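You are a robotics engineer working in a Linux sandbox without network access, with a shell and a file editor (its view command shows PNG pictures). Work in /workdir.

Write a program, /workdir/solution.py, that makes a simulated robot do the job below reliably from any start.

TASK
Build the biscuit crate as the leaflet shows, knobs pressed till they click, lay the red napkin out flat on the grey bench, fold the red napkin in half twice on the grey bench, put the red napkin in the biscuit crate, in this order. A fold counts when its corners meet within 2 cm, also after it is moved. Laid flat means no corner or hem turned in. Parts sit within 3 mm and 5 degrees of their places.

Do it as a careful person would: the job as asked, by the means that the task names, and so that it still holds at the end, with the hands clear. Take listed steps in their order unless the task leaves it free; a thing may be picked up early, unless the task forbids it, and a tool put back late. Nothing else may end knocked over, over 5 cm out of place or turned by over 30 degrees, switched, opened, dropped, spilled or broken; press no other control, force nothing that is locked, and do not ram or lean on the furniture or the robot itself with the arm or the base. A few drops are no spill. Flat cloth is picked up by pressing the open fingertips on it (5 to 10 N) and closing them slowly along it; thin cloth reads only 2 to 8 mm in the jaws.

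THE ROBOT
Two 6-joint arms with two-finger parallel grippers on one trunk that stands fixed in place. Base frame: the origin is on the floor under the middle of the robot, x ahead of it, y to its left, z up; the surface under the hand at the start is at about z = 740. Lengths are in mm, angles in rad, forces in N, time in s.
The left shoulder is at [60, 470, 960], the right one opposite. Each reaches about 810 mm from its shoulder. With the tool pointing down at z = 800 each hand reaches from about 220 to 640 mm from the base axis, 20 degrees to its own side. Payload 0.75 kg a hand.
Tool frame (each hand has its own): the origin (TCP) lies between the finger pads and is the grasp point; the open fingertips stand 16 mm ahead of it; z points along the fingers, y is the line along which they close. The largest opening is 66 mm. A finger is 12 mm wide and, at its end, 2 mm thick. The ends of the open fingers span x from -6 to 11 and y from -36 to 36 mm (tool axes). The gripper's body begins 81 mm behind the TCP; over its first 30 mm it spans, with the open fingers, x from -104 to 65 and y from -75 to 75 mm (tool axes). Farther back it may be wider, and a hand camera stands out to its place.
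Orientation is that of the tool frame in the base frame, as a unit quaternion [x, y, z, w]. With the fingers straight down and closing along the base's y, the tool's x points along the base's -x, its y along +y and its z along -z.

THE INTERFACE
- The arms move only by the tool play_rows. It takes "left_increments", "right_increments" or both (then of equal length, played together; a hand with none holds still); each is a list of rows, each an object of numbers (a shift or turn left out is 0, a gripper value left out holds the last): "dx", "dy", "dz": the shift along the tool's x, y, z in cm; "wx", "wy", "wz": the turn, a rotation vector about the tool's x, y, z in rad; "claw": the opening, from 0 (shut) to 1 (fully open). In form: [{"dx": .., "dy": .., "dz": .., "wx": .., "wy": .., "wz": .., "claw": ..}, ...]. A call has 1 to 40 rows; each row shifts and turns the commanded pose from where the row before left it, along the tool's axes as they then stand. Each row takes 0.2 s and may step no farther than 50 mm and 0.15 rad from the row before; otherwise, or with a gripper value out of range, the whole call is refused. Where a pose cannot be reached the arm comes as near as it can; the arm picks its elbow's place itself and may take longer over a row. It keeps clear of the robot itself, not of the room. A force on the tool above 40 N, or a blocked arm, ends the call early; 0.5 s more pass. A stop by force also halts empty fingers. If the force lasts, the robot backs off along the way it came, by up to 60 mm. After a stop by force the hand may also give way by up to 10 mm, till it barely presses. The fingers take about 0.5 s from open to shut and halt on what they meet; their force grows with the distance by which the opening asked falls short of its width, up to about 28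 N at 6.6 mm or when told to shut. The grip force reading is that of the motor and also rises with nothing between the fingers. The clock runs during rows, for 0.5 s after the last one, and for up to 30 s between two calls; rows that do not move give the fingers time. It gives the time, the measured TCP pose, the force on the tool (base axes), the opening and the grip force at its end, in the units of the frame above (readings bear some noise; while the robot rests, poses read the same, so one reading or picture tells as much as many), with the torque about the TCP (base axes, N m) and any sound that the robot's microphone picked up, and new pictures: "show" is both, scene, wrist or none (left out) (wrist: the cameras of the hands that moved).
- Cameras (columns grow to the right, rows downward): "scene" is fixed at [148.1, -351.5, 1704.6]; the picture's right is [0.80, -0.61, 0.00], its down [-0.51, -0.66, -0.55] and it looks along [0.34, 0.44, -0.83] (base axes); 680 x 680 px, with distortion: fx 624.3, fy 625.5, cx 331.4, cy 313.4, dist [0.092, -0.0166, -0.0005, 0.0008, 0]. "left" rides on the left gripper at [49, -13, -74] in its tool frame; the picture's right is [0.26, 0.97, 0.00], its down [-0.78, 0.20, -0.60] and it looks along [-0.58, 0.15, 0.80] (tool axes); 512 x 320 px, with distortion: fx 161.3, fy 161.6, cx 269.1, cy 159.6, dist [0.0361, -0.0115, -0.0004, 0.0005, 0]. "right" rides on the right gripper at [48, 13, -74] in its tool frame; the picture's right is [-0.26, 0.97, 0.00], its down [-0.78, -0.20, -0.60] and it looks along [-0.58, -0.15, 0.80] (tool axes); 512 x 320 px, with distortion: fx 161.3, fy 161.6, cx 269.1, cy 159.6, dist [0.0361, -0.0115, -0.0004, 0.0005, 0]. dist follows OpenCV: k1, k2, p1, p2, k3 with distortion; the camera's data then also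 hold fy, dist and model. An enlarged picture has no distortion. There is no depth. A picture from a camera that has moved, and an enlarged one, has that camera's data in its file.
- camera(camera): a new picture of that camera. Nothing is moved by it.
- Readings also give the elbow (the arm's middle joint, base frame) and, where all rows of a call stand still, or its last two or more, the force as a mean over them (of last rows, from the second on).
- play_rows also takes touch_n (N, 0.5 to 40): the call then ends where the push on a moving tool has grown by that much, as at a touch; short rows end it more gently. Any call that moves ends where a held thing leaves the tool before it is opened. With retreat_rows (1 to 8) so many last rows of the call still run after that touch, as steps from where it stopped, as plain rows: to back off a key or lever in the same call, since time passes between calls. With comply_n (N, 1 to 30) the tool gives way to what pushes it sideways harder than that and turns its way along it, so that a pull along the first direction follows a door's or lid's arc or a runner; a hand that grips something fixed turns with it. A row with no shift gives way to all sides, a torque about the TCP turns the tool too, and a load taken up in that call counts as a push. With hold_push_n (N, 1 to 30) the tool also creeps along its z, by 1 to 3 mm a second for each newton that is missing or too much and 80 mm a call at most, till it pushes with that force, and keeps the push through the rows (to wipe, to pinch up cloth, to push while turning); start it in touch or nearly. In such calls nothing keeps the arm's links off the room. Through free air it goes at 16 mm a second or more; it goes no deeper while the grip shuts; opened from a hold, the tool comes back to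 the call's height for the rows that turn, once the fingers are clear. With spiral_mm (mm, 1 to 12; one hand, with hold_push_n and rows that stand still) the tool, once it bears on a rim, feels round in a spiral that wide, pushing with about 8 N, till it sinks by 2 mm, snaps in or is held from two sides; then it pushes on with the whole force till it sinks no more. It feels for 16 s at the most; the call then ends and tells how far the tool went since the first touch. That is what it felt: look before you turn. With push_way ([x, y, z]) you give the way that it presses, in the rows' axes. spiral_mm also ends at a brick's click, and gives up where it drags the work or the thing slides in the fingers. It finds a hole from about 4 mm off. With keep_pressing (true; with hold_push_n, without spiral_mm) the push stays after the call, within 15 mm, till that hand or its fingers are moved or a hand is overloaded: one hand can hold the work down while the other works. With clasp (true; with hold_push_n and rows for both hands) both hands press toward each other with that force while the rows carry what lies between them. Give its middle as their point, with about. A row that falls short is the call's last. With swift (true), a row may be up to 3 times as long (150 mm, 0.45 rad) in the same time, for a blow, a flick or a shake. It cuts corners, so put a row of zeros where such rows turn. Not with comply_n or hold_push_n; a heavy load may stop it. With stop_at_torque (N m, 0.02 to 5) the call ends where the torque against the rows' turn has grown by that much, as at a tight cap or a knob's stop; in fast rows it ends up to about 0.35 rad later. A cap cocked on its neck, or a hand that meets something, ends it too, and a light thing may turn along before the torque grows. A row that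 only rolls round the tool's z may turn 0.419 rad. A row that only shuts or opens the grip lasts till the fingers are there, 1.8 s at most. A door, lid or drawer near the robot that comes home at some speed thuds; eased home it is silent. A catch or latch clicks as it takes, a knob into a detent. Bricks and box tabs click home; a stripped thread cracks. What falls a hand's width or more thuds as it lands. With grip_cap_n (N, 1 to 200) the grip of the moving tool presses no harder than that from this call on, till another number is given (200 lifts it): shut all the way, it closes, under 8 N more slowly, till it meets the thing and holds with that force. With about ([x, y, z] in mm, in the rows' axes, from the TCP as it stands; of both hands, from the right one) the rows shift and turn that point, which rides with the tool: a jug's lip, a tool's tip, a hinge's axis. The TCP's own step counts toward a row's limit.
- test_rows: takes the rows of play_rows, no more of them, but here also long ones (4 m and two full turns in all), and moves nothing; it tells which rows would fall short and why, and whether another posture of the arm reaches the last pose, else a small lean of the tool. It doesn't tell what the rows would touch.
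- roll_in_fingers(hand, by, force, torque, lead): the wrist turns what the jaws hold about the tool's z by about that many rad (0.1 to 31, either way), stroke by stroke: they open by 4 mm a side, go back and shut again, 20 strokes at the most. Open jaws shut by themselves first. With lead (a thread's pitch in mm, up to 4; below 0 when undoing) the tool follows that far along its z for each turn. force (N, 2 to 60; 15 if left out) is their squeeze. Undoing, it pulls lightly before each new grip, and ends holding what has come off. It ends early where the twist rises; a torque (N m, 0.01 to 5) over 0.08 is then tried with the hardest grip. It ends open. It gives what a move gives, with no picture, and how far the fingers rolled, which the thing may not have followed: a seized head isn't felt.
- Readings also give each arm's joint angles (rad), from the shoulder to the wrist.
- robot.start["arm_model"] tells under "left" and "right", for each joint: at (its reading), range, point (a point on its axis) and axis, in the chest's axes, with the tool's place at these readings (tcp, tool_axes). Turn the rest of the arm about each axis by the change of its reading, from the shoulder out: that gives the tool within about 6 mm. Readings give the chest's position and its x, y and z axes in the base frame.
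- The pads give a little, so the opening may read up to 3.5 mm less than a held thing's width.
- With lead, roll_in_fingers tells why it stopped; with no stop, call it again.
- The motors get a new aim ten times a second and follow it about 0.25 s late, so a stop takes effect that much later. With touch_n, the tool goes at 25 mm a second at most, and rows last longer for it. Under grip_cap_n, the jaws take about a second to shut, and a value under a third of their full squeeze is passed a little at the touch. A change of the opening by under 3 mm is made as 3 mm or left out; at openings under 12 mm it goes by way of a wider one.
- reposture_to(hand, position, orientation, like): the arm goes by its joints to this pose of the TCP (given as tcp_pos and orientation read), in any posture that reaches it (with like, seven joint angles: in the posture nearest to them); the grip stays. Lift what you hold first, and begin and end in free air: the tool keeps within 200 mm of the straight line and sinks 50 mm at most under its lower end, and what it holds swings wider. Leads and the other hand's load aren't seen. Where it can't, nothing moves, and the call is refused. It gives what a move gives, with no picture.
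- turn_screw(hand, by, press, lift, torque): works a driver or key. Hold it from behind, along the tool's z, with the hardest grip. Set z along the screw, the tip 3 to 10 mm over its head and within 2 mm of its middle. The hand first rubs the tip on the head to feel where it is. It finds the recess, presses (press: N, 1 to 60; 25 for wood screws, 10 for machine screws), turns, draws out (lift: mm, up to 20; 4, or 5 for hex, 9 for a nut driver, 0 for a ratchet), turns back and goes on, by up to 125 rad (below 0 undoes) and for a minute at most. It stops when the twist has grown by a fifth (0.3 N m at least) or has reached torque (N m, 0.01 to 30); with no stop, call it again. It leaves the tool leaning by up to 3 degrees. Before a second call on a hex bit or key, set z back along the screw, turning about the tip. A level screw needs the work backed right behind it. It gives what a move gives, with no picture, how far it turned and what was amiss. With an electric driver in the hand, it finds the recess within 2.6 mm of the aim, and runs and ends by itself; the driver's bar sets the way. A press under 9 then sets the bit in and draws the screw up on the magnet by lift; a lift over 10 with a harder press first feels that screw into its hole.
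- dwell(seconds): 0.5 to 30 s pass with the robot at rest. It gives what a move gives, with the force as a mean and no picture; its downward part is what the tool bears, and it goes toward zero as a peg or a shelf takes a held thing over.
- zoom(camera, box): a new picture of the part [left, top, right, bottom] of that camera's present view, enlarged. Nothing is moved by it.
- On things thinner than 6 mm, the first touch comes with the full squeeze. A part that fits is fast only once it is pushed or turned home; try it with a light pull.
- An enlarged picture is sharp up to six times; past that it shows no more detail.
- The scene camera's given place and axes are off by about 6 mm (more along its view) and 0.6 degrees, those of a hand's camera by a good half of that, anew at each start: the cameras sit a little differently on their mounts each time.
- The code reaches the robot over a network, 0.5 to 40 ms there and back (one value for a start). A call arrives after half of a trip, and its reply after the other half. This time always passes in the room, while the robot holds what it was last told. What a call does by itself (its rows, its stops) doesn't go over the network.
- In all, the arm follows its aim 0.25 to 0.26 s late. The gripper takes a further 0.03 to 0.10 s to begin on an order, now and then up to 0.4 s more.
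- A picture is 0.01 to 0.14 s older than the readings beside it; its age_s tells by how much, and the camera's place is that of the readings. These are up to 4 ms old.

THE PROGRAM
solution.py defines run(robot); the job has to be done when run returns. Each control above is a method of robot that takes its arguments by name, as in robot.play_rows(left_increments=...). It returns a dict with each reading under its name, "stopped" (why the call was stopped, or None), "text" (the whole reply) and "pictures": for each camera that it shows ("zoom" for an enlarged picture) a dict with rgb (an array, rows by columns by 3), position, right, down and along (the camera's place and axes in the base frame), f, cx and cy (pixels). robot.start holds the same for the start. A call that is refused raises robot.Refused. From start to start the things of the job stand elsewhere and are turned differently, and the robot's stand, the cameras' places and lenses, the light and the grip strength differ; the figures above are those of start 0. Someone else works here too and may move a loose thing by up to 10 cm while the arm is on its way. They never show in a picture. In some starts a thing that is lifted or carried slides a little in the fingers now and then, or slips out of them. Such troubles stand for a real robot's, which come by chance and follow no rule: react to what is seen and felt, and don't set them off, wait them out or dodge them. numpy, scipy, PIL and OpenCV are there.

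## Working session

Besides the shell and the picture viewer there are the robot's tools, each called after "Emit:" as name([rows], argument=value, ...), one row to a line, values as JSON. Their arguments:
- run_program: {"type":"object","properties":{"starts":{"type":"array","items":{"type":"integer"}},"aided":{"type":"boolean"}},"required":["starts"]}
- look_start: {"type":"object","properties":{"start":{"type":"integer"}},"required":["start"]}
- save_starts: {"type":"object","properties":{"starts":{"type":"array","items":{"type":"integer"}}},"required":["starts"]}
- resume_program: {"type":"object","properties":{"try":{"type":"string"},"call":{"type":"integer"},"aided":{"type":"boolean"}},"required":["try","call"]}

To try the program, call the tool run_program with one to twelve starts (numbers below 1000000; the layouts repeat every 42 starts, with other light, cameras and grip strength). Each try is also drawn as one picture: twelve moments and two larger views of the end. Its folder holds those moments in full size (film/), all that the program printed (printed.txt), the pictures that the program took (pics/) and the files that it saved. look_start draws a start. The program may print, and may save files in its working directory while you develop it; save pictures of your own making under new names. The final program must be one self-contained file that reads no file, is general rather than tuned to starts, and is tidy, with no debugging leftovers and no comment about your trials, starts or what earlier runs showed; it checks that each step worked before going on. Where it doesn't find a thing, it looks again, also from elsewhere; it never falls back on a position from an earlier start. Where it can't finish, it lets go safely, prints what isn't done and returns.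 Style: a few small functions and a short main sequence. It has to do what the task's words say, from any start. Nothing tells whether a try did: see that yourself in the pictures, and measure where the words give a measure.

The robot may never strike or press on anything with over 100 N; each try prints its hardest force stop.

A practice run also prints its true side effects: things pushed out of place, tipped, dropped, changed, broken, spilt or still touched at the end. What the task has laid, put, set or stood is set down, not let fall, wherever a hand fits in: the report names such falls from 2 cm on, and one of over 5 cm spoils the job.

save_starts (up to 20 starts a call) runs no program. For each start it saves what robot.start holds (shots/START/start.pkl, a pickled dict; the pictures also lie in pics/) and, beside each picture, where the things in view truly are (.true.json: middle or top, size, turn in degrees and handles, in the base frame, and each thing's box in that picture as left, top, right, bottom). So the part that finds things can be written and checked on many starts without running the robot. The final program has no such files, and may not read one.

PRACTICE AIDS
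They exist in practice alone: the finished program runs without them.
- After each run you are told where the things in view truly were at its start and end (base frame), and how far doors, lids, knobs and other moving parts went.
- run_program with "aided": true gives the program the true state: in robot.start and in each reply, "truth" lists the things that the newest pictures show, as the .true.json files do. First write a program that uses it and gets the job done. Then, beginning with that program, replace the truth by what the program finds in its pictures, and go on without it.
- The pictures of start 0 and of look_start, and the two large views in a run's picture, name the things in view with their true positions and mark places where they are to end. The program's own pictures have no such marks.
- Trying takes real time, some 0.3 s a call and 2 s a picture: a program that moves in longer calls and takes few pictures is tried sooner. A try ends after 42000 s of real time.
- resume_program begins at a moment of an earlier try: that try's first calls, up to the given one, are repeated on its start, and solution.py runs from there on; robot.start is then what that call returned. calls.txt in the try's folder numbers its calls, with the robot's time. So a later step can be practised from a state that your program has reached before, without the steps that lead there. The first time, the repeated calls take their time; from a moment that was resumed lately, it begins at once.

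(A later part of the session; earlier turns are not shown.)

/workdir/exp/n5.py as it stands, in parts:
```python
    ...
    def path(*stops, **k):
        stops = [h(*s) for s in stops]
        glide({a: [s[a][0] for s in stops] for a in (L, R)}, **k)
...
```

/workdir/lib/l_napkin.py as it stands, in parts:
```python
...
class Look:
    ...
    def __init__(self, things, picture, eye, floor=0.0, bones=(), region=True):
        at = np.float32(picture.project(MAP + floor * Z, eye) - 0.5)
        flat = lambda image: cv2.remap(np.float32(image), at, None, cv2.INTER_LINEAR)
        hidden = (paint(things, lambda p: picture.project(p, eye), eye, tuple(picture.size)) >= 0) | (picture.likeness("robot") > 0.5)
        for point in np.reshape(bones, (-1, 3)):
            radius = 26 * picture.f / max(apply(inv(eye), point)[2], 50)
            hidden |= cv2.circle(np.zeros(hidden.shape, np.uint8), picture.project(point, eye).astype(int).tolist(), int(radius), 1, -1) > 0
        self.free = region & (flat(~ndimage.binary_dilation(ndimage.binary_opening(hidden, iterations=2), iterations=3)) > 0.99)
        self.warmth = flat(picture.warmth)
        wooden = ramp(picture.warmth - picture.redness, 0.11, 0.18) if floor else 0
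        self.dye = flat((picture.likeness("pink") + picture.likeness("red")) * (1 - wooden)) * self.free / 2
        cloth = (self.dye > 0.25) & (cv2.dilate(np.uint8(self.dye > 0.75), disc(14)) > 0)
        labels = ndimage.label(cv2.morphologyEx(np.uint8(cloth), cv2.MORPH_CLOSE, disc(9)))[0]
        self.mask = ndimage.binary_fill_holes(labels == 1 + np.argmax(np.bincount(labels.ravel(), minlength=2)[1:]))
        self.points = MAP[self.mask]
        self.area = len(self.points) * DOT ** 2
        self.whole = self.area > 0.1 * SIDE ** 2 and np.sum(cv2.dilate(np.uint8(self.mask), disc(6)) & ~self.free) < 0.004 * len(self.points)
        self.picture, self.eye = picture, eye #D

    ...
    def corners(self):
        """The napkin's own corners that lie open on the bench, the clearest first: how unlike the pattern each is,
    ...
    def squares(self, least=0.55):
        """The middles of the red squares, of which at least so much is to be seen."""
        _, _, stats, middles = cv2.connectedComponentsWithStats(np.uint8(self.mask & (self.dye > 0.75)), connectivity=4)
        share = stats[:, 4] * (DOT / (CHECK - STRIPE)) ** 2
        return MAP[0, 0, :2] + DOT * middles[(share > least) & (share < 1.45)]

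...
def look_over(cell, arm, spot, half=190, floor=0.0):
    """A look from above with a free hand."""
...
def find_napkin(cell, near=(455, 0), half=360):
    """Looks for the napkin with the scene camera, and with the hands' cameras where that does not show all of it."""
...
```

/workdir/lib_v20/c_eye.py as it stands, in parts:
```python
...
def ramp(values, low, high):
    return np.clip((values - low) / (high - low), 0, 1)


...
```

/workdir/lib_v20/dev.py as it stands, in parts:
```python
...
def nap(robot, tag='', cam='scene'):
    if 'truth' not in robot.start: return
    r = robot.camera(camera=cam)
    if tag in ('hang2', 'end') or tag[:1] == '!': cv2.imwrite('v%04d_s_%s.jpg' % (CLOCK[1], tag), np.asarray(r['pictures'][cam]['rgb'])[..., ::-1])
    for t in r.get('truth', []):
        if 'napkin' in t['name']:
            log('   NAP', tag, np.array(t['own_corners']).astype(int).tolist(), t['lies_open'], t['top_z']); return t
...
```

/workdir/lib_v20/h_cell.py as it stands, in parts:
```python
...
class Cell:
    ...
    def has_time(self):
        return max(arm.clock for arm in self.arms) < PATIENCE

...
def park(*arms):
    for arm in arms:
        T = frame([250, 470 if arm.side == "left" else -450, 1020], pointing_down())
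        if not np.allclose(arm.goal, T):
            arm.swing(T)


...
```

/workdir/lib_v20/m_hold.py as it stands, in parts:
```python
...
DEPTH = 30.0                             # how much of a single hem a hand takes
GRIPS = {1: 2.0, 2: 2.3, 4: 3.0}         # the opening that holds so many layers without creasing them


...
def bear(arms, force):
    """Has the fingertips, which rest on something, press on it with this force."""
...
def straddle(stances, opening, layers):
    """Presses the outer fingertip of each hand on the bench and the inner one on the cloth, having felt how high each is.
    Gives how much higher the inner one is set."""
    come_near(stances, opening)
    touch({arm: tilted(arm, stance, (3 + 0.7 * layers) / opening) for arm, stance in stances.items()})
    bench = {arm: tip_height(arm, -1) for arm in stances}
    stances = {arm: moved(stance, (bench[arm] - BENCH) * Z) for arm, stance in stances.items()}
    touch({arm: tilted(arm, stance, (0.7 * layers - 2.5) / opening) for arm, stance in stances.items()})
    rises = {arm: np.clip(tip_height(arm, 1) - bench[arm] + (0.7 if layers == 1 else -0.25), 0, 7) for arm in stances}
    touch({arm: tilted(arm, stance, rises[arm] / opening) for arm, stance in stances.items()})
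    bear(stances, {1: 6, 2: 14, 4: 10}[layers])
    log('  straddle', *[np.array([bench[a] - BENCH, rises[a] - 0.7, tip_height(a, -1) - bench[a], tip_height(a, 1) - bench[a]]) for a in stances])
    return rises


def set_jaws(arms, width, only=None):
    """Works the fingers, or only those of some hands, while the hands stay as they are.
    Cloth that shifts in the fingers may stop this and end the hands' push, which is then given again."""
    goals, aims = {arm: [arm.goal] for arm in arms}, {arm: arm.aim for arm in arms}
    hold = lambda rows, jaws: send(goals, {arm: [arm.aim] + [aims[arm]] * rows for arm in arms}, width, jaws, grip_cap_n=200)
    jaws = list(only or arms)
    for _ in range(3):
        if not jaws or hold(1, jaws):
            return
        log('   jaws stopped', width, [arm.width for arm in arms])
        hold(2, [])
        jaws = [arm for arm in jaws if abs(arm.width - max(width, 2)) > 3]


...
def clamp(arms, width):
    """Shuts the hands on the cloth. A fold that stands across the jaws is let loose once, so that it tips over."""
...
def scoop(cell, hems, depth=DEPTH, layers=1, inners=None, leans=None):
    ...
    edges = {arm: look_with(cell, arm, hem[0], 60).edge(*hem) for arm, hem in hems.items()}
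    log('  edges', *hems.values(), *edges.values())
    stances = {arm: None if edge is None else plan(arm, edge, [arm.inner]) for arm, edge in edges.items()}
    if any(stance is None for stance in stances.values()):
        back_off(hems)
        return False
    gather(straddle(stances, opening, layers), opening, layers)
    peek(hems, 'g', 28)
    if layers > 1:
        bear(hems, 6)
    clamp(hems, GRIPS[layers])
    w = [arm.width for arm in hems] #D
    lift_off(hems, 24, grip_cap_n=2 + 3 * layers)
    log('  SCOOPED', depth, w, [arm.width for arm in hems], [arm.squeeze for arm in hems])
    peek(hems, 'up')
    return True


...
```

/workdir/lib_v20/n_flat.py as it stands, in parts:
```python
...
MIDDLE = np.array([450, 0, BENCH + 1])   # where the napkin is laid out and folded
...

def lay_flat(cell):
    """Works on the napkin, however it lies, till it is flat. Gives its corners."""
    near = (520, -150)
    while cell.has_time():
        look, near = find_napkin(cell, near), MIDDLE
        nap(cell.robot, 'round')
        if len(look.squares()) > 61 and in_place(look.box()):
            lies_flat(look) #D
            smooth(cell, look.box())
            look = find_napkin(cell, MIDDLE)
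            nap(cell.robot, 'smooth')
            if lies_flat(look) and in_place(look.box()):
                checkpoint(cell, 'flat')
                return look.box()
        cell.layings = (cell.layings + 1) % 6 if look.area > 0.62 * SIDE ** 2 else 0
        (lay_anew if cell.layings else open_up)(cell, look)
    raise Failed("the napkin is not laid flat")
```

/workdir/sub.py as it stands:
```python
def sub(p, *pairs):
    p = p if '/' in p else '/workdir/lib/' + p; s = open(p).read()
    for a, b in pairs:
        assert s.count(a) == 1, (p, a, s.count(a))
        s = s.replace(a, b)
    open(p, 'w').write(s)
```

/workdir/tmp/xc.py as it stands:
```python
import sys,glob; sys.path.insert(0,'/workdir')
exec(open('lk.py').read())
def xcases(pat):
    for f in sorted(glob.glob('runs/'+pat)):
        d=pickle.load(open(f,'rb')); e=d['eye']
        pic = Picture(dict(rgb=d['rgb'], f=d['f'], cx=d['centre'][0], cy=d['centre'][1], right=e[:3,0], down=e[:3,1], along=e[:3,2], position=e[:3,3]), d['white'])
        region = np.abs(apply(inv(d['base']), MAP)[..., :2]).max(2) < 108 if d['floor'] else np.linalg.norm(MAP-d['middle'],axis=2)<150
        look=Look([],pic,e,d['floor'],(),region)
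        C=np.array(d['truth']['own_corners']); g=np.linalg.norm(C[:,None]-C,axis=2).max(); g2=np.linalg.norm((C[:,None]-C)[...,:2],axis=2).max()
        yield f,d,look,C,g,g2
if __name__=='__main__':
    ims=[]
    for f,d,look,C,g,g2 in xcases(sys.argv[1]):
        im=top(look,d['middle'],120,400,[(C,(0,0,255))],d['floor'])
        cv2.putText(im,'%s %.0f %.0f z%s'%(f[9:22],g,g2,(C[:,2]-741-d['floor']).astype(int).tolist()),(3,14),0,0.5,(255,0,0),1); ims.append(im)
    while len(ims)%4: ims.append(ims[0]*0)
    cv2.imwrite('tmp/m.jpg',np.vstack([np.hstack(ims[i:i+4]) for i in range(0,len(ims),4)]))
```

```bash
cd /workdir; cat lib/g_arm.py lib/c_eye.py; cat mock.py; cat exp/w3.py; cat tmp/pp.py; nproc
```

```text
# ---------------------------------------------------------------- arms

UPPER, FOREARM, HAND, ELBOW_OFFSET = 305.85, 300.0, 199.8, 0.196
FLANGE = np.array([[0.0, 0, 1], [0, 1, 0], [-1, 0, 0]])
LIMITS = np.array([[-2.9, 2.9], [-1.7, 1.19], [0.5, 2.9], [-2.9, 2.9], [-1.65, 2.05], [-2.9, 2.9]])
SLACK = 10.0
EASY = np.array([0, 0, 0, 0, 1.0, 0])
STIFFNESS = np.array([200, 200, 200, 60, 60, 60]) * 1e3      # N mm / rad
HAND_BOXES = (((-26, 26), (-79, 79), (-98, -70)), ((20, 69), (-35, 35), (-95, -64)),      # the hand's body in tool axes, with a margin
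              ((-122, -22), (-28, 28), (-140, -88)), ((-45, 45), (-45, 45), (-250, -98)))
HAND_CORNERS = np.vstack([block(*box) for box in HAND_BOXES])
HAND_BALLS = np.array([[-87, 0, -116, 41], [-2, -26, -75, 62], [-2, 26, -75, 62], [41, 0, -86, 36], [0, 0, -172, 53]])


def links(q):
    """Elbow, wrist and tool pose at the joint angles q, from the shoulder."""
    waist = rotation(q[0] * Z)
    fore = waist @ rotation((q[1] + q[2] - np.pi / 2) * Y) @ rotation(q[3] * X)
    R = fore @ rotation(q[4] * Y) @ rotation(q[5] * X) @ FLANGE
    elbow = UPPER * waist @ [np.sin(q[1] + ELBOW_OFFSET), 0, np.cos(q[1] + ELBOW_OFFSET)]
    wrist = elbow + FOREARM * fore[:, 0]
    return elbow, wrist, frame(wrist + HAND * R[:, 2], R)


def angles(T, near):
    """Joint angles for a tool pose (from the shoulder), the wrist's as near as can be to `near`."""
    w = T[:3, 3] - HAND * T[:3, 2]
    span = np.linalg.norm(w)
    bend = np.arccos(np.clip((span ** 2 - UPPER ** 2 - FOREARM ** 2) / (2 * UPPER * FOREARM), -1, 1))
    q = [np.arctan2(w[1], w[0]),
         np.arccos(w[2] / span) - np.arctan2(FOREARM * np.sin(bend), UPPER + FOREARM * np.cos(bend)) - ELBOW_OFFSET,
         bend + ELBOW_OFFSET]
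    rest = (rotation(q[0] * Z) @ rotation((q[1] + q[2] - np.pi / 2) * Y)).T @ T[:3, :3] @ FLANGE.T
    a, b, c = np.arctan2(rest[1, 0], -rest[2, 0]), np.arccos(np.clip(rest[0, 0], -1, 1)), np.arctan2(rest[0, 1], rest[0, 2])
    wrists = [near[3:] + wrap(np.array(v) - near[3:], 2 * np.pi) for v in ((a, b, c), (a + np.pi, -b, c + np.pi))]
    return np.r_[q, min(wrists, key=lambda v: np.abs(v - near[3:]) @ [1, 1, 0.3])]


def off_trunk(q):
    """How far the hand, as balls (middle and radius), stays from the trunk and from the foot of its arm."""
    x, y, z = apply(links(q)[2], HAND_BALLS[:, :3]).T
    outside = (x - 109, z + 135), (np.hypot(x, y) - 103, z + 81), (np.hypot(x, y) - 74, z + 37)
    return (np.linalg.norm(np.maximum(outside, 0), axis=1) - HAND_BALLS[:, 3]).min()


def between_hands(A, B):
    """How far two hands, as balls, stay from each other."""
    a, b = (apply(T, HAND_BALLS[:, :3]) for T in (A, B))
    return (np.linalg.norm(a[:, None] - b, axis=-1) - HAND_BALLS[:, 3] - HAND_BALLS[:, 3:]).min()


def lags(q):
    """How far friction and weight hold each joint back while its reading rises, and while it falls."""
    lifting = 0.65 + 0.004 * np.hypot(*links(q)[1][:2])
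    return np.radians([[-0.12, 0.25, 0.0, -0.15, -0.25, -0.15], [0.12, lifting, 0.7, 0.15, 0.25, 0.15]])


def line(start, *stops, step=25.0):
    """Poses along straight lines from the start through the stops."""
    path = [start]
    for T in stops:
        A, d = path[-1], gap(path[-1], T)
        n = int(np.ceil(max(np.linalg.norm(d[:3]) / step, np.linalg.norm(d[3:]) / min(0.1, step / 150), 0.5)))
        path += [nudged(A, d * (i + 1) / n) for i in range(n)]
    return path[1:]


def stop_in(reply):
    """Why a call ended early, if it did."""
    return reply["stopped"] or ("out of reach" if "out of reach" in reply["text"] else None)


class Arm:
    """One arm. pose is where the tool truly is, goal where it was last sent, aim what the motors were told for that."""

    def __init__(self, robot, side):
        self.robot, self.side, self.camera = robot, side, Camera(robot, side)
        self.signs = np.array([-1, 1, 1, -1, 1, -1]) if side == "left" else np.ones(6)
        self.shoulder = np.add(robot.start["chest position"], robot.start["arm_model"][side]["point"][1])
        self.errors = np.zeros(15)       # of the joints' zeros, of the shoulder's place, and of the camera's mount
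        self.sightings, self.clicks = [], 0
        self.read(robot.start)
        self.goal, self.q, self.aim, self.way = self.pose, self.joints, self.told(self.joints), np.ones(6)
        self.at, self.trim = self.joints, np.zeros(6)
        self.inner = 1                   # which finger, by the tool's y, is on the side of the cloth that the hand holds
        self.wall = 618.0                # the room's left wall lies beyond this
        self.mount = inv(self.aim) @ self.camera.first.eye

    def read(self, reply):
        get = lambda name: np.array(reply[f"{self.side}_{name}"], float)
        told = frame(get("tcp_pos") - self.shoulder, Rotation.from_quat(get("orientation")).as_matrix())
        self.joints = angles(told, np.delete(get("joint angles"), 2) * self.signs)
        self.width, self.squeeze = float(get("width")), float(get("grasp_force"))
        self.force = get("wrist_force") #D
        self.stopped, self.clock = stop_in(reply), reply["clock"]
        self.clicks += any(line.startswith("heard") and ("snap" in line or "click" in line) for line in reply["text"].splitlines())

    @property
    def pose(self):
        return self.forward(self.joints, self.errors)

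    def bones(self, q):
        """Points along the upper arm, its crook, the forearm and the hand."""
        elbow, wrist, tool = links(q)
        ends = [0 * Z, UPPER * rotation(q[0] * Z) @ rotation(q[1] * Y) @ Z, elbow, wrist, tool[:3, 3]]
        return np.linspace(ends[:-1], ends[1:], 16, axis=1) + self.shoulder

    def told(self, q):
        return shifted(links(q)[2], self.shoulder)

    def forward(self, q, errors):
        return shifted(links(q + errors[:6])[2], self.shoulder + errors[6:9])

    def posture(self, T, near=EASY, slack=0.0):
        """The joint readings at which the tool truly is at T; None where it is out of reach.
        Plans keep a margin, of which a move may use some (slack, mm) for its corrections."""
        q = angles(shifted(T, -self.shoulder - self.errors[6:9]), near) - self.errors[:6]
        x, y, z = apply(T, HAND_CORNERS).T
        by_shelf, by_leaflet = (x > 550) & (y < -540 - slack), (y > -190) & (z < 1020) & (x > 655 + slack + 0.45 * (z - BENCH))
        clear = y.max() < self.wall + slack and not np.any(by_shelf | by_leaflet)
        within = np.all(np.abs(q - LIMITS.mean(1)) < np.ptp(LIMITS, axis=1) / 2 + 0.012 * slack)
        return q if clear and within and (x.min() > 220 or off_trunk(q) > 6 - 2 * slack) else None

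    def postures(self, path, q, slack=0.0):
        """The joint readings along a path that begins next to q; None where the arm cannot follow it."""
        found = [q]
        for T in path:
            found.append(self.posture(T, found[-1], slack))
            if found[-1] is None or np.abs(found[-1] - found[-2]).max() > 0.6:
                return None
        return found[1:]

    # the camera on the hand

    def joints_of(self, picture):
        return angles(shifted(picture.eye @ inv(self.mount), -self.shoulder), self.joints)

    def eye(self, q, errors=None):
        errors = self.errors if errors is None else errors
        return self.forward(q, errors) @ nudged(self.mount, errors[9:])

    def learn(self, q, eye):
        """Takes in where the camera was found to be at these joint readings."""
        noise = eye.doubt + np.diag(np.repeat([0.3, 0.001], 3)) ** 2
        self.sightings.append((q, eye.T, np.linalg.cholesky(np.linalg.inv(noise)).T))
        self.work_out_errors()

    def work_out_errors(self):
        usual = np.r_[np.radians([1, 0.7, 0.7, 3, 3, 3]), 5, 5, 3, 4, 4, 4, np.radians([0.35] * 3)]
        misses = lambda x: np.concatenate([x] + [w @ gap(self.eye(q, x * usual), T) for q, T, w in self.sightings])
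        self.errors = least_squares(misses, self.errors / usual, loss="soft_l1", f_scale=3).x * usual
        self.goal = self.forward(self.q, self.errors)

    # moving

    def aim_for(self, q, lead=True):
        """What to tell the motors for these readings."""
        if lead:
            moves = np.abs(q - self.at) > 0.0015
            self.way, self.at = np.where(moves, np.sign(q - self.at), self.way), np.where(moves, q, self.at)
        self.q = q
        return self.told(q - np.where(self.way > 0, *lags(q)) + self.trim)

    def aims(self, path, lead):
        postures = self.postures(path, self.q, SLACK)
        if postures is None:
            raise Failed(f"the {self.side} arm cannot reach {path[-1][:3, 3].round()}")
        return [self.aim] + [self.aim_for(q, lead) for q in postures]

    def took(self, reply, path, aims):
        """Notes a reply. After a stop the aim is about where the tool is."""
        self.read(reply)
        self.goal, self.aim = path[-1], aims[-1]
        if self.stopped:
            self.goal, self.q, self.aim, self.trim = self.pose, self.joints, self.told(self.joints - lags(self.joints).mean(0)), np.zeros(6)
        self.at = np.where(np.abs(self.joints - self.at) > 0.009, self.joints, self.at)

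    def play(self, path, width=None, lead=True, **options):
        return play({self: path}, width, lead, **options)

    def move(self, *stops, step=25.0, rest=0, **options):
        path = line(self.goal, *stops, step=step)
        return self.play(path + path[-1:] * rest, **options)

    def grip(self, width, rows=3, **options):
        self.play([self.goal] * rows, width, **options)

    def settle(self):
        """Reads the arm anew, and from now on allows for what its joints have fallen short by."""
        self.read(self.robot.dwell(seconds=0.5))
        self.trim += 0.5 * np.clip(self.q - self.joints, -0.008, 0.008)

    def relax(self, rows=2):
        """Stops pushing on whatever the tool touches."""
        self.play(line(self.goal, self.pose, step=6) + [self.pose] * rows, lead=False)

    def leaning(self, force):
        """The aim at which the tool, which rests on something, pushes on it with this force."""
        slopes = np.array([gap(links(self.q)[2], links(self.q + 1e-4 * d)[2])[:3] / 1e-4 for d in np.eye(6)])
        self.trim = slopes @ force / STIFFNESS
        return self.aim_for(self.q, False)

    def lean_on(self, force):
        aims = [self.aim] + line(self.aim, self.leaning(force), step=2.5)
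        return send({self: [self.goal]}, {self: aims + aims[-1:]})

    def rise(self, height, step=25.0):
        """Goes straight up as far as the arm can, and the rest of the way by raising its upper arm."""
        path = [self.goal] + line(self.goal, shifted(self.goal, max(height - self.goal[2, 3], 0) * Z), step=step)
        while len(path) > 1 and self.postures(path, self.q, SLACK) is None:
            path.pop()
        q = (self.postures(path, self.q, SLACK) or [self.q])[-1]
        while path[-1][2, 3] < height - 3 and q[1] > LIMITS[1, 0]:
            q = q - [0, step / 600, 0, 0, 0, 0]
            path.append(self.forward(q, self.errors))
        self.play(path[1:] or path)

    def off_wall(self, T, q):
        """A pose next to T with room for the hand to turn, and its posture; None if T has that room."""
        short = max(T[1, 3], (T[:3, 3] - HAND * T[:3, 2])[1]) + 135 - self.wall
        postures = self.postures(line(T, shifted(T, -short * Y)), q) if short > 0 else None
        return postures and (shifted(T, -short * Y), postures[-1])

    def swing(self, T, q=None):
        """Goes to T by the joints, through free air."""
        q = self.posture(T) if q is None else q
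        if q is None:
            raise Failed(f"the {self.side} arm cannot reach {T[:3, 3].round()}")
        leaving, coming = self.off_wall(self.goal, self.q), self.off_wall(T, q)
        if leaving:
            self.move(leaving[0])
        self.reposture(*(coming or (T, q)))
        if coming:
            self.move(T)

    def raised(self, q):
        """The present posture and another, with the upper arm raised so far that no part of the hand dips on the way between them."""
        ends = np.array([self.q, q])
        tips = np.array([apply(self.told(end), TIP * Z)[2] for end in ends])
        floor = min(*tips, BENCH + 165) - 18
        for _ in range(10):
            lowest = min(apply(self.told(between), np.vstack([HAND_CORNERS, TIP * Z]))[:, 2].min() for between in np.linspace(*ends, 9))
            higher = ends - np.outer(tips < floor + 90, [0, 0.025, 0, 0, 0, 0])
            if lowest > floor or any(self.posture(self.forward(end, self.errors), end, SLACK) is None for end in higher):
                break
            ends = higher
        return ends

    def reposture(self, T, q):
        """One move by the joints. Where the robot finds no way at once, the wrist is turned high over the bench."""
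        first, last = self.raised(q)
        if (first - self.q).any() or (last - q).any(): log('   raised', self.side, 100 * (self.q - first)[1], 100 * (q - last)[1]) #D
        high = lambda posture: np.r_[0.6 * self.signs[0], -0.1, 1.9, posture[3:]]
        self.by_rows(first)
        if not (self.by_joints(last) or self.by_joints(high(first)) and self.by_rows(high(last)) and self.by_joints(last)):
            raise Failed(f"the {self.side} arm finds no way to {T[:3, 3].round()}")
        if not self.stopped:
            self.by_rows(q)

    def by_rows(self, q):
        count = int(np.ceil(np.abs(q - self.q) @ [20, 20, 15, 6, 9, 4]))
        return not count or self.play([self.forward(between, self.errors) for between in np.linspace(self.q, q, count + 1)[1:]])

    def by_joints(self, q):
        before, self.trim = (self.q, self.at, self.way), np.zeros(6)
        T, aim = self.forward(q, self.errors), self.aim_for(q)
        try:
            self.took(self.robot.reposture_to(
                hand=self.side, position=aim[:3, 3].tolist(), orientation=Rotation.from_matrix(aim[:3, :3]).as_quat().tolist(),
                like=np.insert(q * self.signs, 2, 0).tolist()), [T], [aim])
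        except self.robot.Refused as reason:
            log('   REFUSED swing', self.side, self.joints, q, str(reason)[:90])
            self.q, self.at, self.way = before
            return False
        return True


def play(paths, width=None, lead=True, **options):
    """Plays a path for one arm, or equally long ones for both. True if it ran to its end."""
    return send(paths, {arm: arm.aims(path, lead) for arm, path in paths.items()}, width, **options)


def send(paths, aims, width=None, jaws=None, **options):
    count = len(next(iter(aims.values()))) - 1
    rows = {arm: [] for arm in paths}
    for i, opening in enumerate(np.broadcast_to(width, count)):
        steps = {arm: gap(poses[i], poses[i + 1]) for arm, poses in aims.items()}
        parts = int(max(max(np.linalg.norm(d[:3]) / 48, np.linalg.norm(d[3:]) / 0.145) for d in steps.values())) + 1
        for (arm, d), k in itertools.product(steps.items(), range(parts)):
            axes = nudged(aims[arm][i], d * k / parts)[:3, :3]
            row = dict(zip(("dx", "dy", "dz", "wx", "wy", "wz"), (np.r_[d[:3] @ axes / 10, d[3:] @ axes] / parts).round(7).tolist()))
            rows[arm].append(row if opening is None or jaws is not None and arm not in jaws else dict(row, claw=float(opening) / OPENING))
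    first = next(iter(paths))
    for i in range(0, len(rows[first]), 40):
        reply = first.robot.play_rows(**{arm.side + "_increments": rows[arm][i:i + 40] for arm in paths}, **options)
        if stop_in(reply):
            break
    for arm, path in paths.items():
        arm.took(reply, path, aims[arm])
    return not stop_in(reply)


# ---------------------------------------------------------------- cameras

def ramp(values, low, high):
    return np.clip((values - low) / (high - low), 0, 1)


class Picture:
    """A picture and the pose of its camera (eye: x to the right, y down, z along the view)."""

    def __init__(self, data, white=(1.0, 1.0, 1.0)):
        self.rgb = np.asarray(data["rgb"])
        self.white = white #D
        self.f, self.centre = float(data["f"]), np.array([data["cx"], data["cy"]], float)
        axes = np.column_stack([data["right"], data["down"], data["along"]])
        self.eye = frame(data["position"], Rotation.from_matrix(axes).as_matrix())
        self.size = np.array(self.rgb.shape[1::-1])
        self.smooth = cv2.GaussianBlur(self.rgb.astype(np.float32), (0, 0), 0.8)
        logs = np.log(self.smooth / np.float32(white) + 4)
        self.redness, self.warmth = logs[..., 0] - logs[..., 1], logs[..., 0] - logs[..., 2]
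        self.known = {}

    def likeness(self, colour):
        """For each pixel, from 0 to 1, how much it looks like a part of this colour."""
        if colour not in self.known:
            red, warm, light = self.redness, self.warmth, self.smooth.max(2)
            self.known[colour] = {
                "red": lambda: ramp(red, 0.35, 0.6) * ramp(warm - red, 0.35, 0.2),
                "pink": lambda: ramp(red, 0.06, 0.14) * ramp(warm - red, 0.3, 0.2),
                "green": lambda: ramp(-red, 0.12, 0.3),
                "wood": lambda: ramp(warm, 0.12, 0.28) * ramp(red, 0.45, 0.33) * ramp(red, -0.05, 0.0),
                "cream": lambda: ramp(warm, 0.04, 0.12) * ramp(warm, 0.5, 0.32) * ramp(red, 0.17, 0.09) * ramp(red, -0.1, -0.04),
                "brown": lambda: ramp(red, 0.17, 0.28) * ramp(red, 0.75, 0.6) * ramp(warm - red, 0.03, 0.1),
                "robot": lambda: ramp(light, 70, 45) * ramp(np.abs(warm) + np.abs(red), 0.3, 0.15),
            }[colour]().astype(np.float32)
        return self.known[colour]

    def project(self, points, eye):
        local = apply(inv(eye), points)
        return self.centre + self.f * local[..., :2] / np.maximum(local[..., 2:], 1.0)

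    def rays(self, pixels, eye):
        flat = (np.asarray(pixels, float) - self.centre) / self.f
        return unit(np.concatenate([flat, np.ones_like(flat[..., :1])], -1)) @ eye[:3, :3].T

    def on_level(self, pixels, eye, height):
        """Where the rays through the pixels meet a level plane."""
        rays = self.rays(pixels, eye)
        return eye[:3, 3] + rays * ((height - eye[2, 3]) / np.minimum(rays[..., 2:], -1e-3))

    def bench_colour(self):
        """The colour cast: the commonest hue on the grey bench."""
        grid = np.mgrid[:self.size[0]:4, :self.size[1]:4].reshape(2, -1).T
        colours = self.smooth[grid[:, 1], grid[:, 0]]
        on_bench = np.all(np.abs(self.on_level(grid, self.eye, BENCH)[:, :2] - [620, 50]) < [360, 520], axis=1)
        casts = (colours / (colours[:, 1:2] + 1))[on_bench & (colours.min(1) > 60) & (colours.max(1) < 250)]
        alike = np.abs(casts[::7, None] - casts).max(2) < 0.04
        return np.median(casts[alike[alike.sum(1).argmax()]], axis=0)


class Camera:
    """One of the three cameras; it takes enlarged pictures, which have no distortion."""

    def __init__(self, robot, name):
        data = robot.start["pictures"][name]
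        self.robot, self.name, self.dist = robot, name, data.get("dist", [0, 0])
        self.first = Picture(data)
        self.white = self.first.bench_colour()

    def shoot(self, box=None):
        box = (0, 0, *self.first.size) if box is None else box
        return Picture(self.robot.zoom(camera=self.name, box=[int(v) for v in box])["pictures"]["zoom"], self.white)

    def box_round(self, points, eye, margin=0.15):
        """The box in the camera's view, of the view's own shape, that holds the points."""
        local, size = apply(inv(eye), points), self.first.size
        flat = local[:, :2] / np.maximum(local[:, 2:], 1.0)
        r2 = np.minimum((flat ** 2).sum(1, keepdims=True), 4)
        pixels = self.first.centre + self.first.f * flat * (1 + self.dist[0] * r2 + self.dist[1] * r2 ** 2)
        pixels = np.clip(pixels, 0, size)
        half = np.clip((np.ptp(pixels, axis=0) / size).max() * (1 + 2 * margin), 1 / 6.5, 1) * size / 2
        middle = np.clip((pixels.min(0) + pixels.max(0)) / 2, half, size - half)
        return np.r_[middle - half, middle + half].round()
exec(open('lk.py').read())
P={}; ORACLE=[None]; CLOCK=[0,0]
for _n in ('draw','draw_look','rep','nap','gaps','peek','snap','checkpoint'): globals()[_n]=lambda *a,**k:None
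deg=lambda g: np.r_[g[:3], np.degrees(g[3:])]
class Mock:
    class Refused(Exception): pass
    def __init__(s, n=3):
        s.start=pickle.load(open(f'shots/{n}/start.pkl','rb')); s.t=0.0; s.w={'left':66.,'right':66.}
    def bind(s, cell): s.cell=cell; s.T={a.side:a.aim.copy() for a in cell.arms}
    def reply(s):
        r=dict(stopped=None,text='',clock=s.t)
        for a in s.cell.arms:
            T=s.T[a.side]; q=angles(shifted(T,-a.shoulder),a.q)+lags(a.q).mean(0); T=a.told(q)
            r.update({a.side+'_tcp_pos':T[:3,3],a.side+'_orientation':Rotation.from_matrix(T[:3,:3]).as_quat(),a.side+'_joint angles':np.insert(q*a.signs,2,0),a.side+'_width':s.w[a.side],a.side+'_grasp_force':1.5,a.side+'_wrist_force':[0,0,0]})
        return r
    def play_rows(s,**k):
        for side in s.T:
            for row in k.get(side+'_increments',[]):
                s.T[side]=s.T[side]@frame(10*np.array([row['dx'],row['dy'],row['dz']]),rotation([row['wx'],row['wy'],row['wz']]))
                assert 0<=row.get('claw',0)<=1
                s.w[side]=row.get('claw',s.w[side]/66)*66 or 5
        if between_hands(*s.T.values())<3: print("HANDS CLOSE", between_hands(*s.T.values()))
        s.t+=0.5+0.2*max(len(v) for a,v in k.items() if 'incr' in a); return s.reply()
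    def reposture_to(s,hand,position,orientation,like): s.T[hand]=frame(position,Rotation.from_quat(orientation).as_matrix()); s.t+=2; return s.reply()
    def dwell(s,seconds): s.t+=seconds; return s.reply()
def fresh(n=3):
    r=Mock(n); c=Cell(r); r.bind(c); c.base=Guess(CRATE_ASIDE,BASE); c.things=[c.base]
    for sh,x,y in ((CREAM,1,0),(RED,-1,0),(GREEN,0,1),(GREEN,0,-1),(RAIL,0,1),(RAIL,0,-1)):
        t=Guess(np.eye(4),sh); c.things.append(t); c.built[t]=frame([x*PITCH,y*PITCH,POST_TOP if sh is RAIL else FLOOR],turn(Z,90*x))
    for x in (-PITCH,PITCH):
        for y in (-PITCH,PITCH): t=Guess(np.eye(4),KNOB); c.things.append(t); c.built[t]=frame([x,y,POST_TOP+8])
    c.place_crate(CRATE_ASIDE); c.room_over=relief(c.things); park(*c.arms); return c


def run(robot):
    robot = Spy(robot); next_params()
    cell = restore(robot, '/workdir/runs/' + P['from'], P.get('call')); L, R = cell.arms
    cell.room_over = relief(cell.things)
    try:
        exec(open("/workdir/exp/" + P["do"]).read(), {**globals(), **locals()})
    except Failed as e:
        log('FAILED', e); print('FAILED', e)
import json,sys
base=json.loads(sys.argv[1]); json.dump([{**base,**json.loads(a)} for a in sys.argv[2:]],open('/workdir/tmp/params.json','w'))
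2
```

```bash
cd /workdir; cat sub.py; cat > tmp/e.py <<'EOF'
import sys; sys.path.insert(0,'/workdir')
from sub import sub
sub('lib/m_hold.py', '''GRIPS = {1: 2.0, 2: 2.3, 4: 3.0}         # the opening that holds so many layers without creasing them
''', '''GRIPS = {1: 2.0, 2: 2.3}                 # the opening that holds so many layers without creasing them
''')
sub('lib/m_hold.py', '''    bear(stances, {1: 6, 2: 14, 4: 10}[layers])''', '''    bear(stances, {1: 6, 2: 14}[layers])''')
sub('lib/m_hold.py', '''    if layers > 1:
        bear(hems, 6)
    clamp(hems, GRIPS[layers])
''', '''    if layers == 1:
        clamp(hems, GRIPS[1])
    else:    # a tighter grip than is needed tangles the layers
        bear(hems, 6)
        clamp(hems, 3.9)
        set_jaws(hems, GRIPS[2], [arm for arm in hems if arm.squeeze < 1])
''')
sub('lib/m_hold.py', '''    jaws = list(only or arms)''', '''    jaws = list(arms if only is None else only)''')
sub('lib/l_napkin.py', '''ramp(picture.warmth - picture.redness, 0.11, 0.18) if floor else 0''', '''ramp(picture.warmth - 2 * picture.redness, -0.05, 0.01) if floor else 0''')
sub('lib/n_flat.py', '''def lay_flat(cell):
    """Works on the napkin, however it lies, till it is flat. Gives its corners."""
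    near = (520, -150)
    while cell.has_time():
        look, near = find_napkin(cell, near), MIDDLE
''', '''def best_look(cell, near):
    """A look at the napkin. Where it lies open but some squares are not to be seen, the left hand's camera looks too."""
    looks = [find_napkin(cell, near)]
    if 40 < len(looks[0].squares()) < 64:
        looks.append(look_over(cell, cell.left, looks[0].points.mean(0), 260))
        park(cell.left)
    return max(looks, key=lambda look: len(look.squares()))


def lay_flat(cell):
    """Works on the napkin, however it lies, till it is flat. Gives its corners."""
    near = (520, -150)
    while cell.has_time():
        look, near = best_look(cell, near), MIDDLE
''')
sub('lib/n_flat.py', '''            look = find_napkin(cell, MIDDLE)
            nap(cell.robot, 'smooth')''', '''            look = best_look(cell, MIDDLE)
            nap(cell.robot, 'smooth')''')
EOF
python3 tmp/e.py; python3 tmp/vf.py '16*/x*crate62.pkl'; python3 tmp/xc.py '16*/x*crate62.pkl'; grep -h "SCOOPED 48" runs/165_*/log.txt
```

```text
def sub(p, *pairs):
    p = p if '/' in p else '/workdir/lib/' + p; s = open(p).read()
    for a, b in pairs:
        assert s.count(a) == 1, (p, a, s.count(a))
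        s = s.replace(a, b)
    open(p, 'w').write(s)
start66/x1039 12 10 n 16 bend [3. 4. 4. 5.] box [-8. -7. -6.  6.] area 0.282 differs 0.15 ends [32. 25.] reach [33. 27.]
start57/x1469 13 13 n 22 bend [ 6.  7.  8. 11.] box [-0.  5.  6.  8.] area 0.316 differs 0.46 ends [25. 25.] reach [ 6. 41.]
start57/x1087 16 11 n 18 bend [5. 5. 6. 7.] box [ 2.  6.  7. 23.] area 0.293 differs 0.39 ends [25. 25.] reach [32.  8.]
start48/x1683 19 15 n 16 bend [2. 2. 3. 4.] box [-7.  8.  9. 10.] area 0.307 differs 0.15 ends [32. 25.] reach [34. 28.]
start50/x1279 19 17 n 15 bend [13. 14. 15. 18.] box [-15.   6.  21.  21.] area 0.226 differs 0.17 ends [25. 25.] reach [24. 27.]
start72/x1126 20 19 n 17 bend [ 3.  4.  6. 10.] box [-1.  1.  6.  7.] area 0.245 differs 0.34 ends [25. 25.] reach [33. 10.]
start60/x1032 22 21 n 14 bend [ 5.  8.  9. 14.] box [-19.   0.   2.   4.] area 0.234 differs 0.14 ends [25. 25.] reach [22. 27.]
start64/x1197 22 21 n 17 bend [ 5.  6.  8. 10.] box [ 5.  6. 21. 39.] area 0.268 differs 0.15 ends [32. 25.] reach [34. 39.]
start72/x1578 26 18 n 15 bend [3. 3. 4. 6.] box [-6. -6.  4.  7.] area 0.238 differs 0.27 ends [25. 25.] reach [20. 28.]
1834 #1190   SCOOPED 48 [4.3, 3.1] [2.3, 3.1] [32.2, 4.5]
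2448 #1515   SCOOPED 48 [2.7, 3.5] [2.7, 3.5] [28.0, 8.1]
1616 #1092   SCOOPED 48 [3.9, 3.9] [4.2, 4.2] [7.5, 7.6]
1459 #1005   SCOOPED 48 [3.0, 2.2] [2.8, 2.2] [14.1, 32.7]
1999 #1307   SCOOPED 48 [4.8, 3.8] [4.8, 3.8] [6.8, 7.1]
1274 #942   SCOOPED 48 [4.0, 4.8] [4.0, 5.5] [6.7, 8.6]
1908 #1323   SCOOPED 48 [3.5, 6.2] [3.3, 5.1] [4.4, 7.3]
1250 #875   SCOOPED 48 [9.3, 4.8] [4.2, 4.4] [7.6, 6.6]
2256 #1437   SCOOPED 48 [5.5, 2.5] [4.2, 2.3] [6.1, 26.1]
1538 #1046   SCOOPED 48 [11.5, 8.8] [13.6, 8.8] [8.6, 17.9]
2420 #1547   SCOOPED 48 [3.8, 2.8] [4.2, 2.8] [7.0, 1.6]
1199 #882   SCOOPED 48 [3.2, 3.8] [3.1, 3.6] [13.9, 7.6]
2194 #1424   SCOOPED 48 [2.3, 2.9] [2.3, 2.6] [1.5, 14.2]
1392 #974   SCOOPED 48 [9.8, 9.5] [3.5, 9.2] [5.1, 17.6]
2187 #1427   SCOOPED 48 [2.8, 4.8] [2.8, 5.0] [14.2, 10.4]
1487 #1087   SCOOPED 48 [2.7, 10.9] [2.7, 13.3] [29.0, 8.1]
2006 #1376   SCOOPED 48 [2.7, 3.5] [2.3, 2.3] [1.4, 32.9]Traceback (most recent call last):
  File "/workdir/tmp/e.py", line 3, in <module>
    sub('lib/m_hold.py', '''GRIPS = {1: 2.0, 2: 2.3, 4: 3.0}         # the opening that holds so many layers without creasing them
    ~~~^^^^^^^^^^^^^^^^^^^^^^^^^^^^^^^^^^^^^^^^^^^^^^^^^^^^^^^^^^^^^^^^^^^^^^^^^^^^^^^^^^^^^^^^^^^^^^^^^^^^^^^^^^^^^^^^^^^^^^^^^^^
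    ''', '''GRIPS = {1: 2.0, 2: 2.3}                 # the opening that holds so many layers without creasing them
    ^^^^^^^^^^^^^^^^^^^^^^^^^^^^^^^^^^^^^^^^^^^^^^^^^^^^^^^^^^^^^^^^^^^^^^^^^^^^^^^^^^^^^^^^^^^^^^^^^^^^^^^^^^^^^^
    ''')
    ^^^^
  File "/workdir/sub.py", line 3, in sub
    for a, b in pairs:
        ^^^^
ValueError: too many values to unpack (expected 2)
```

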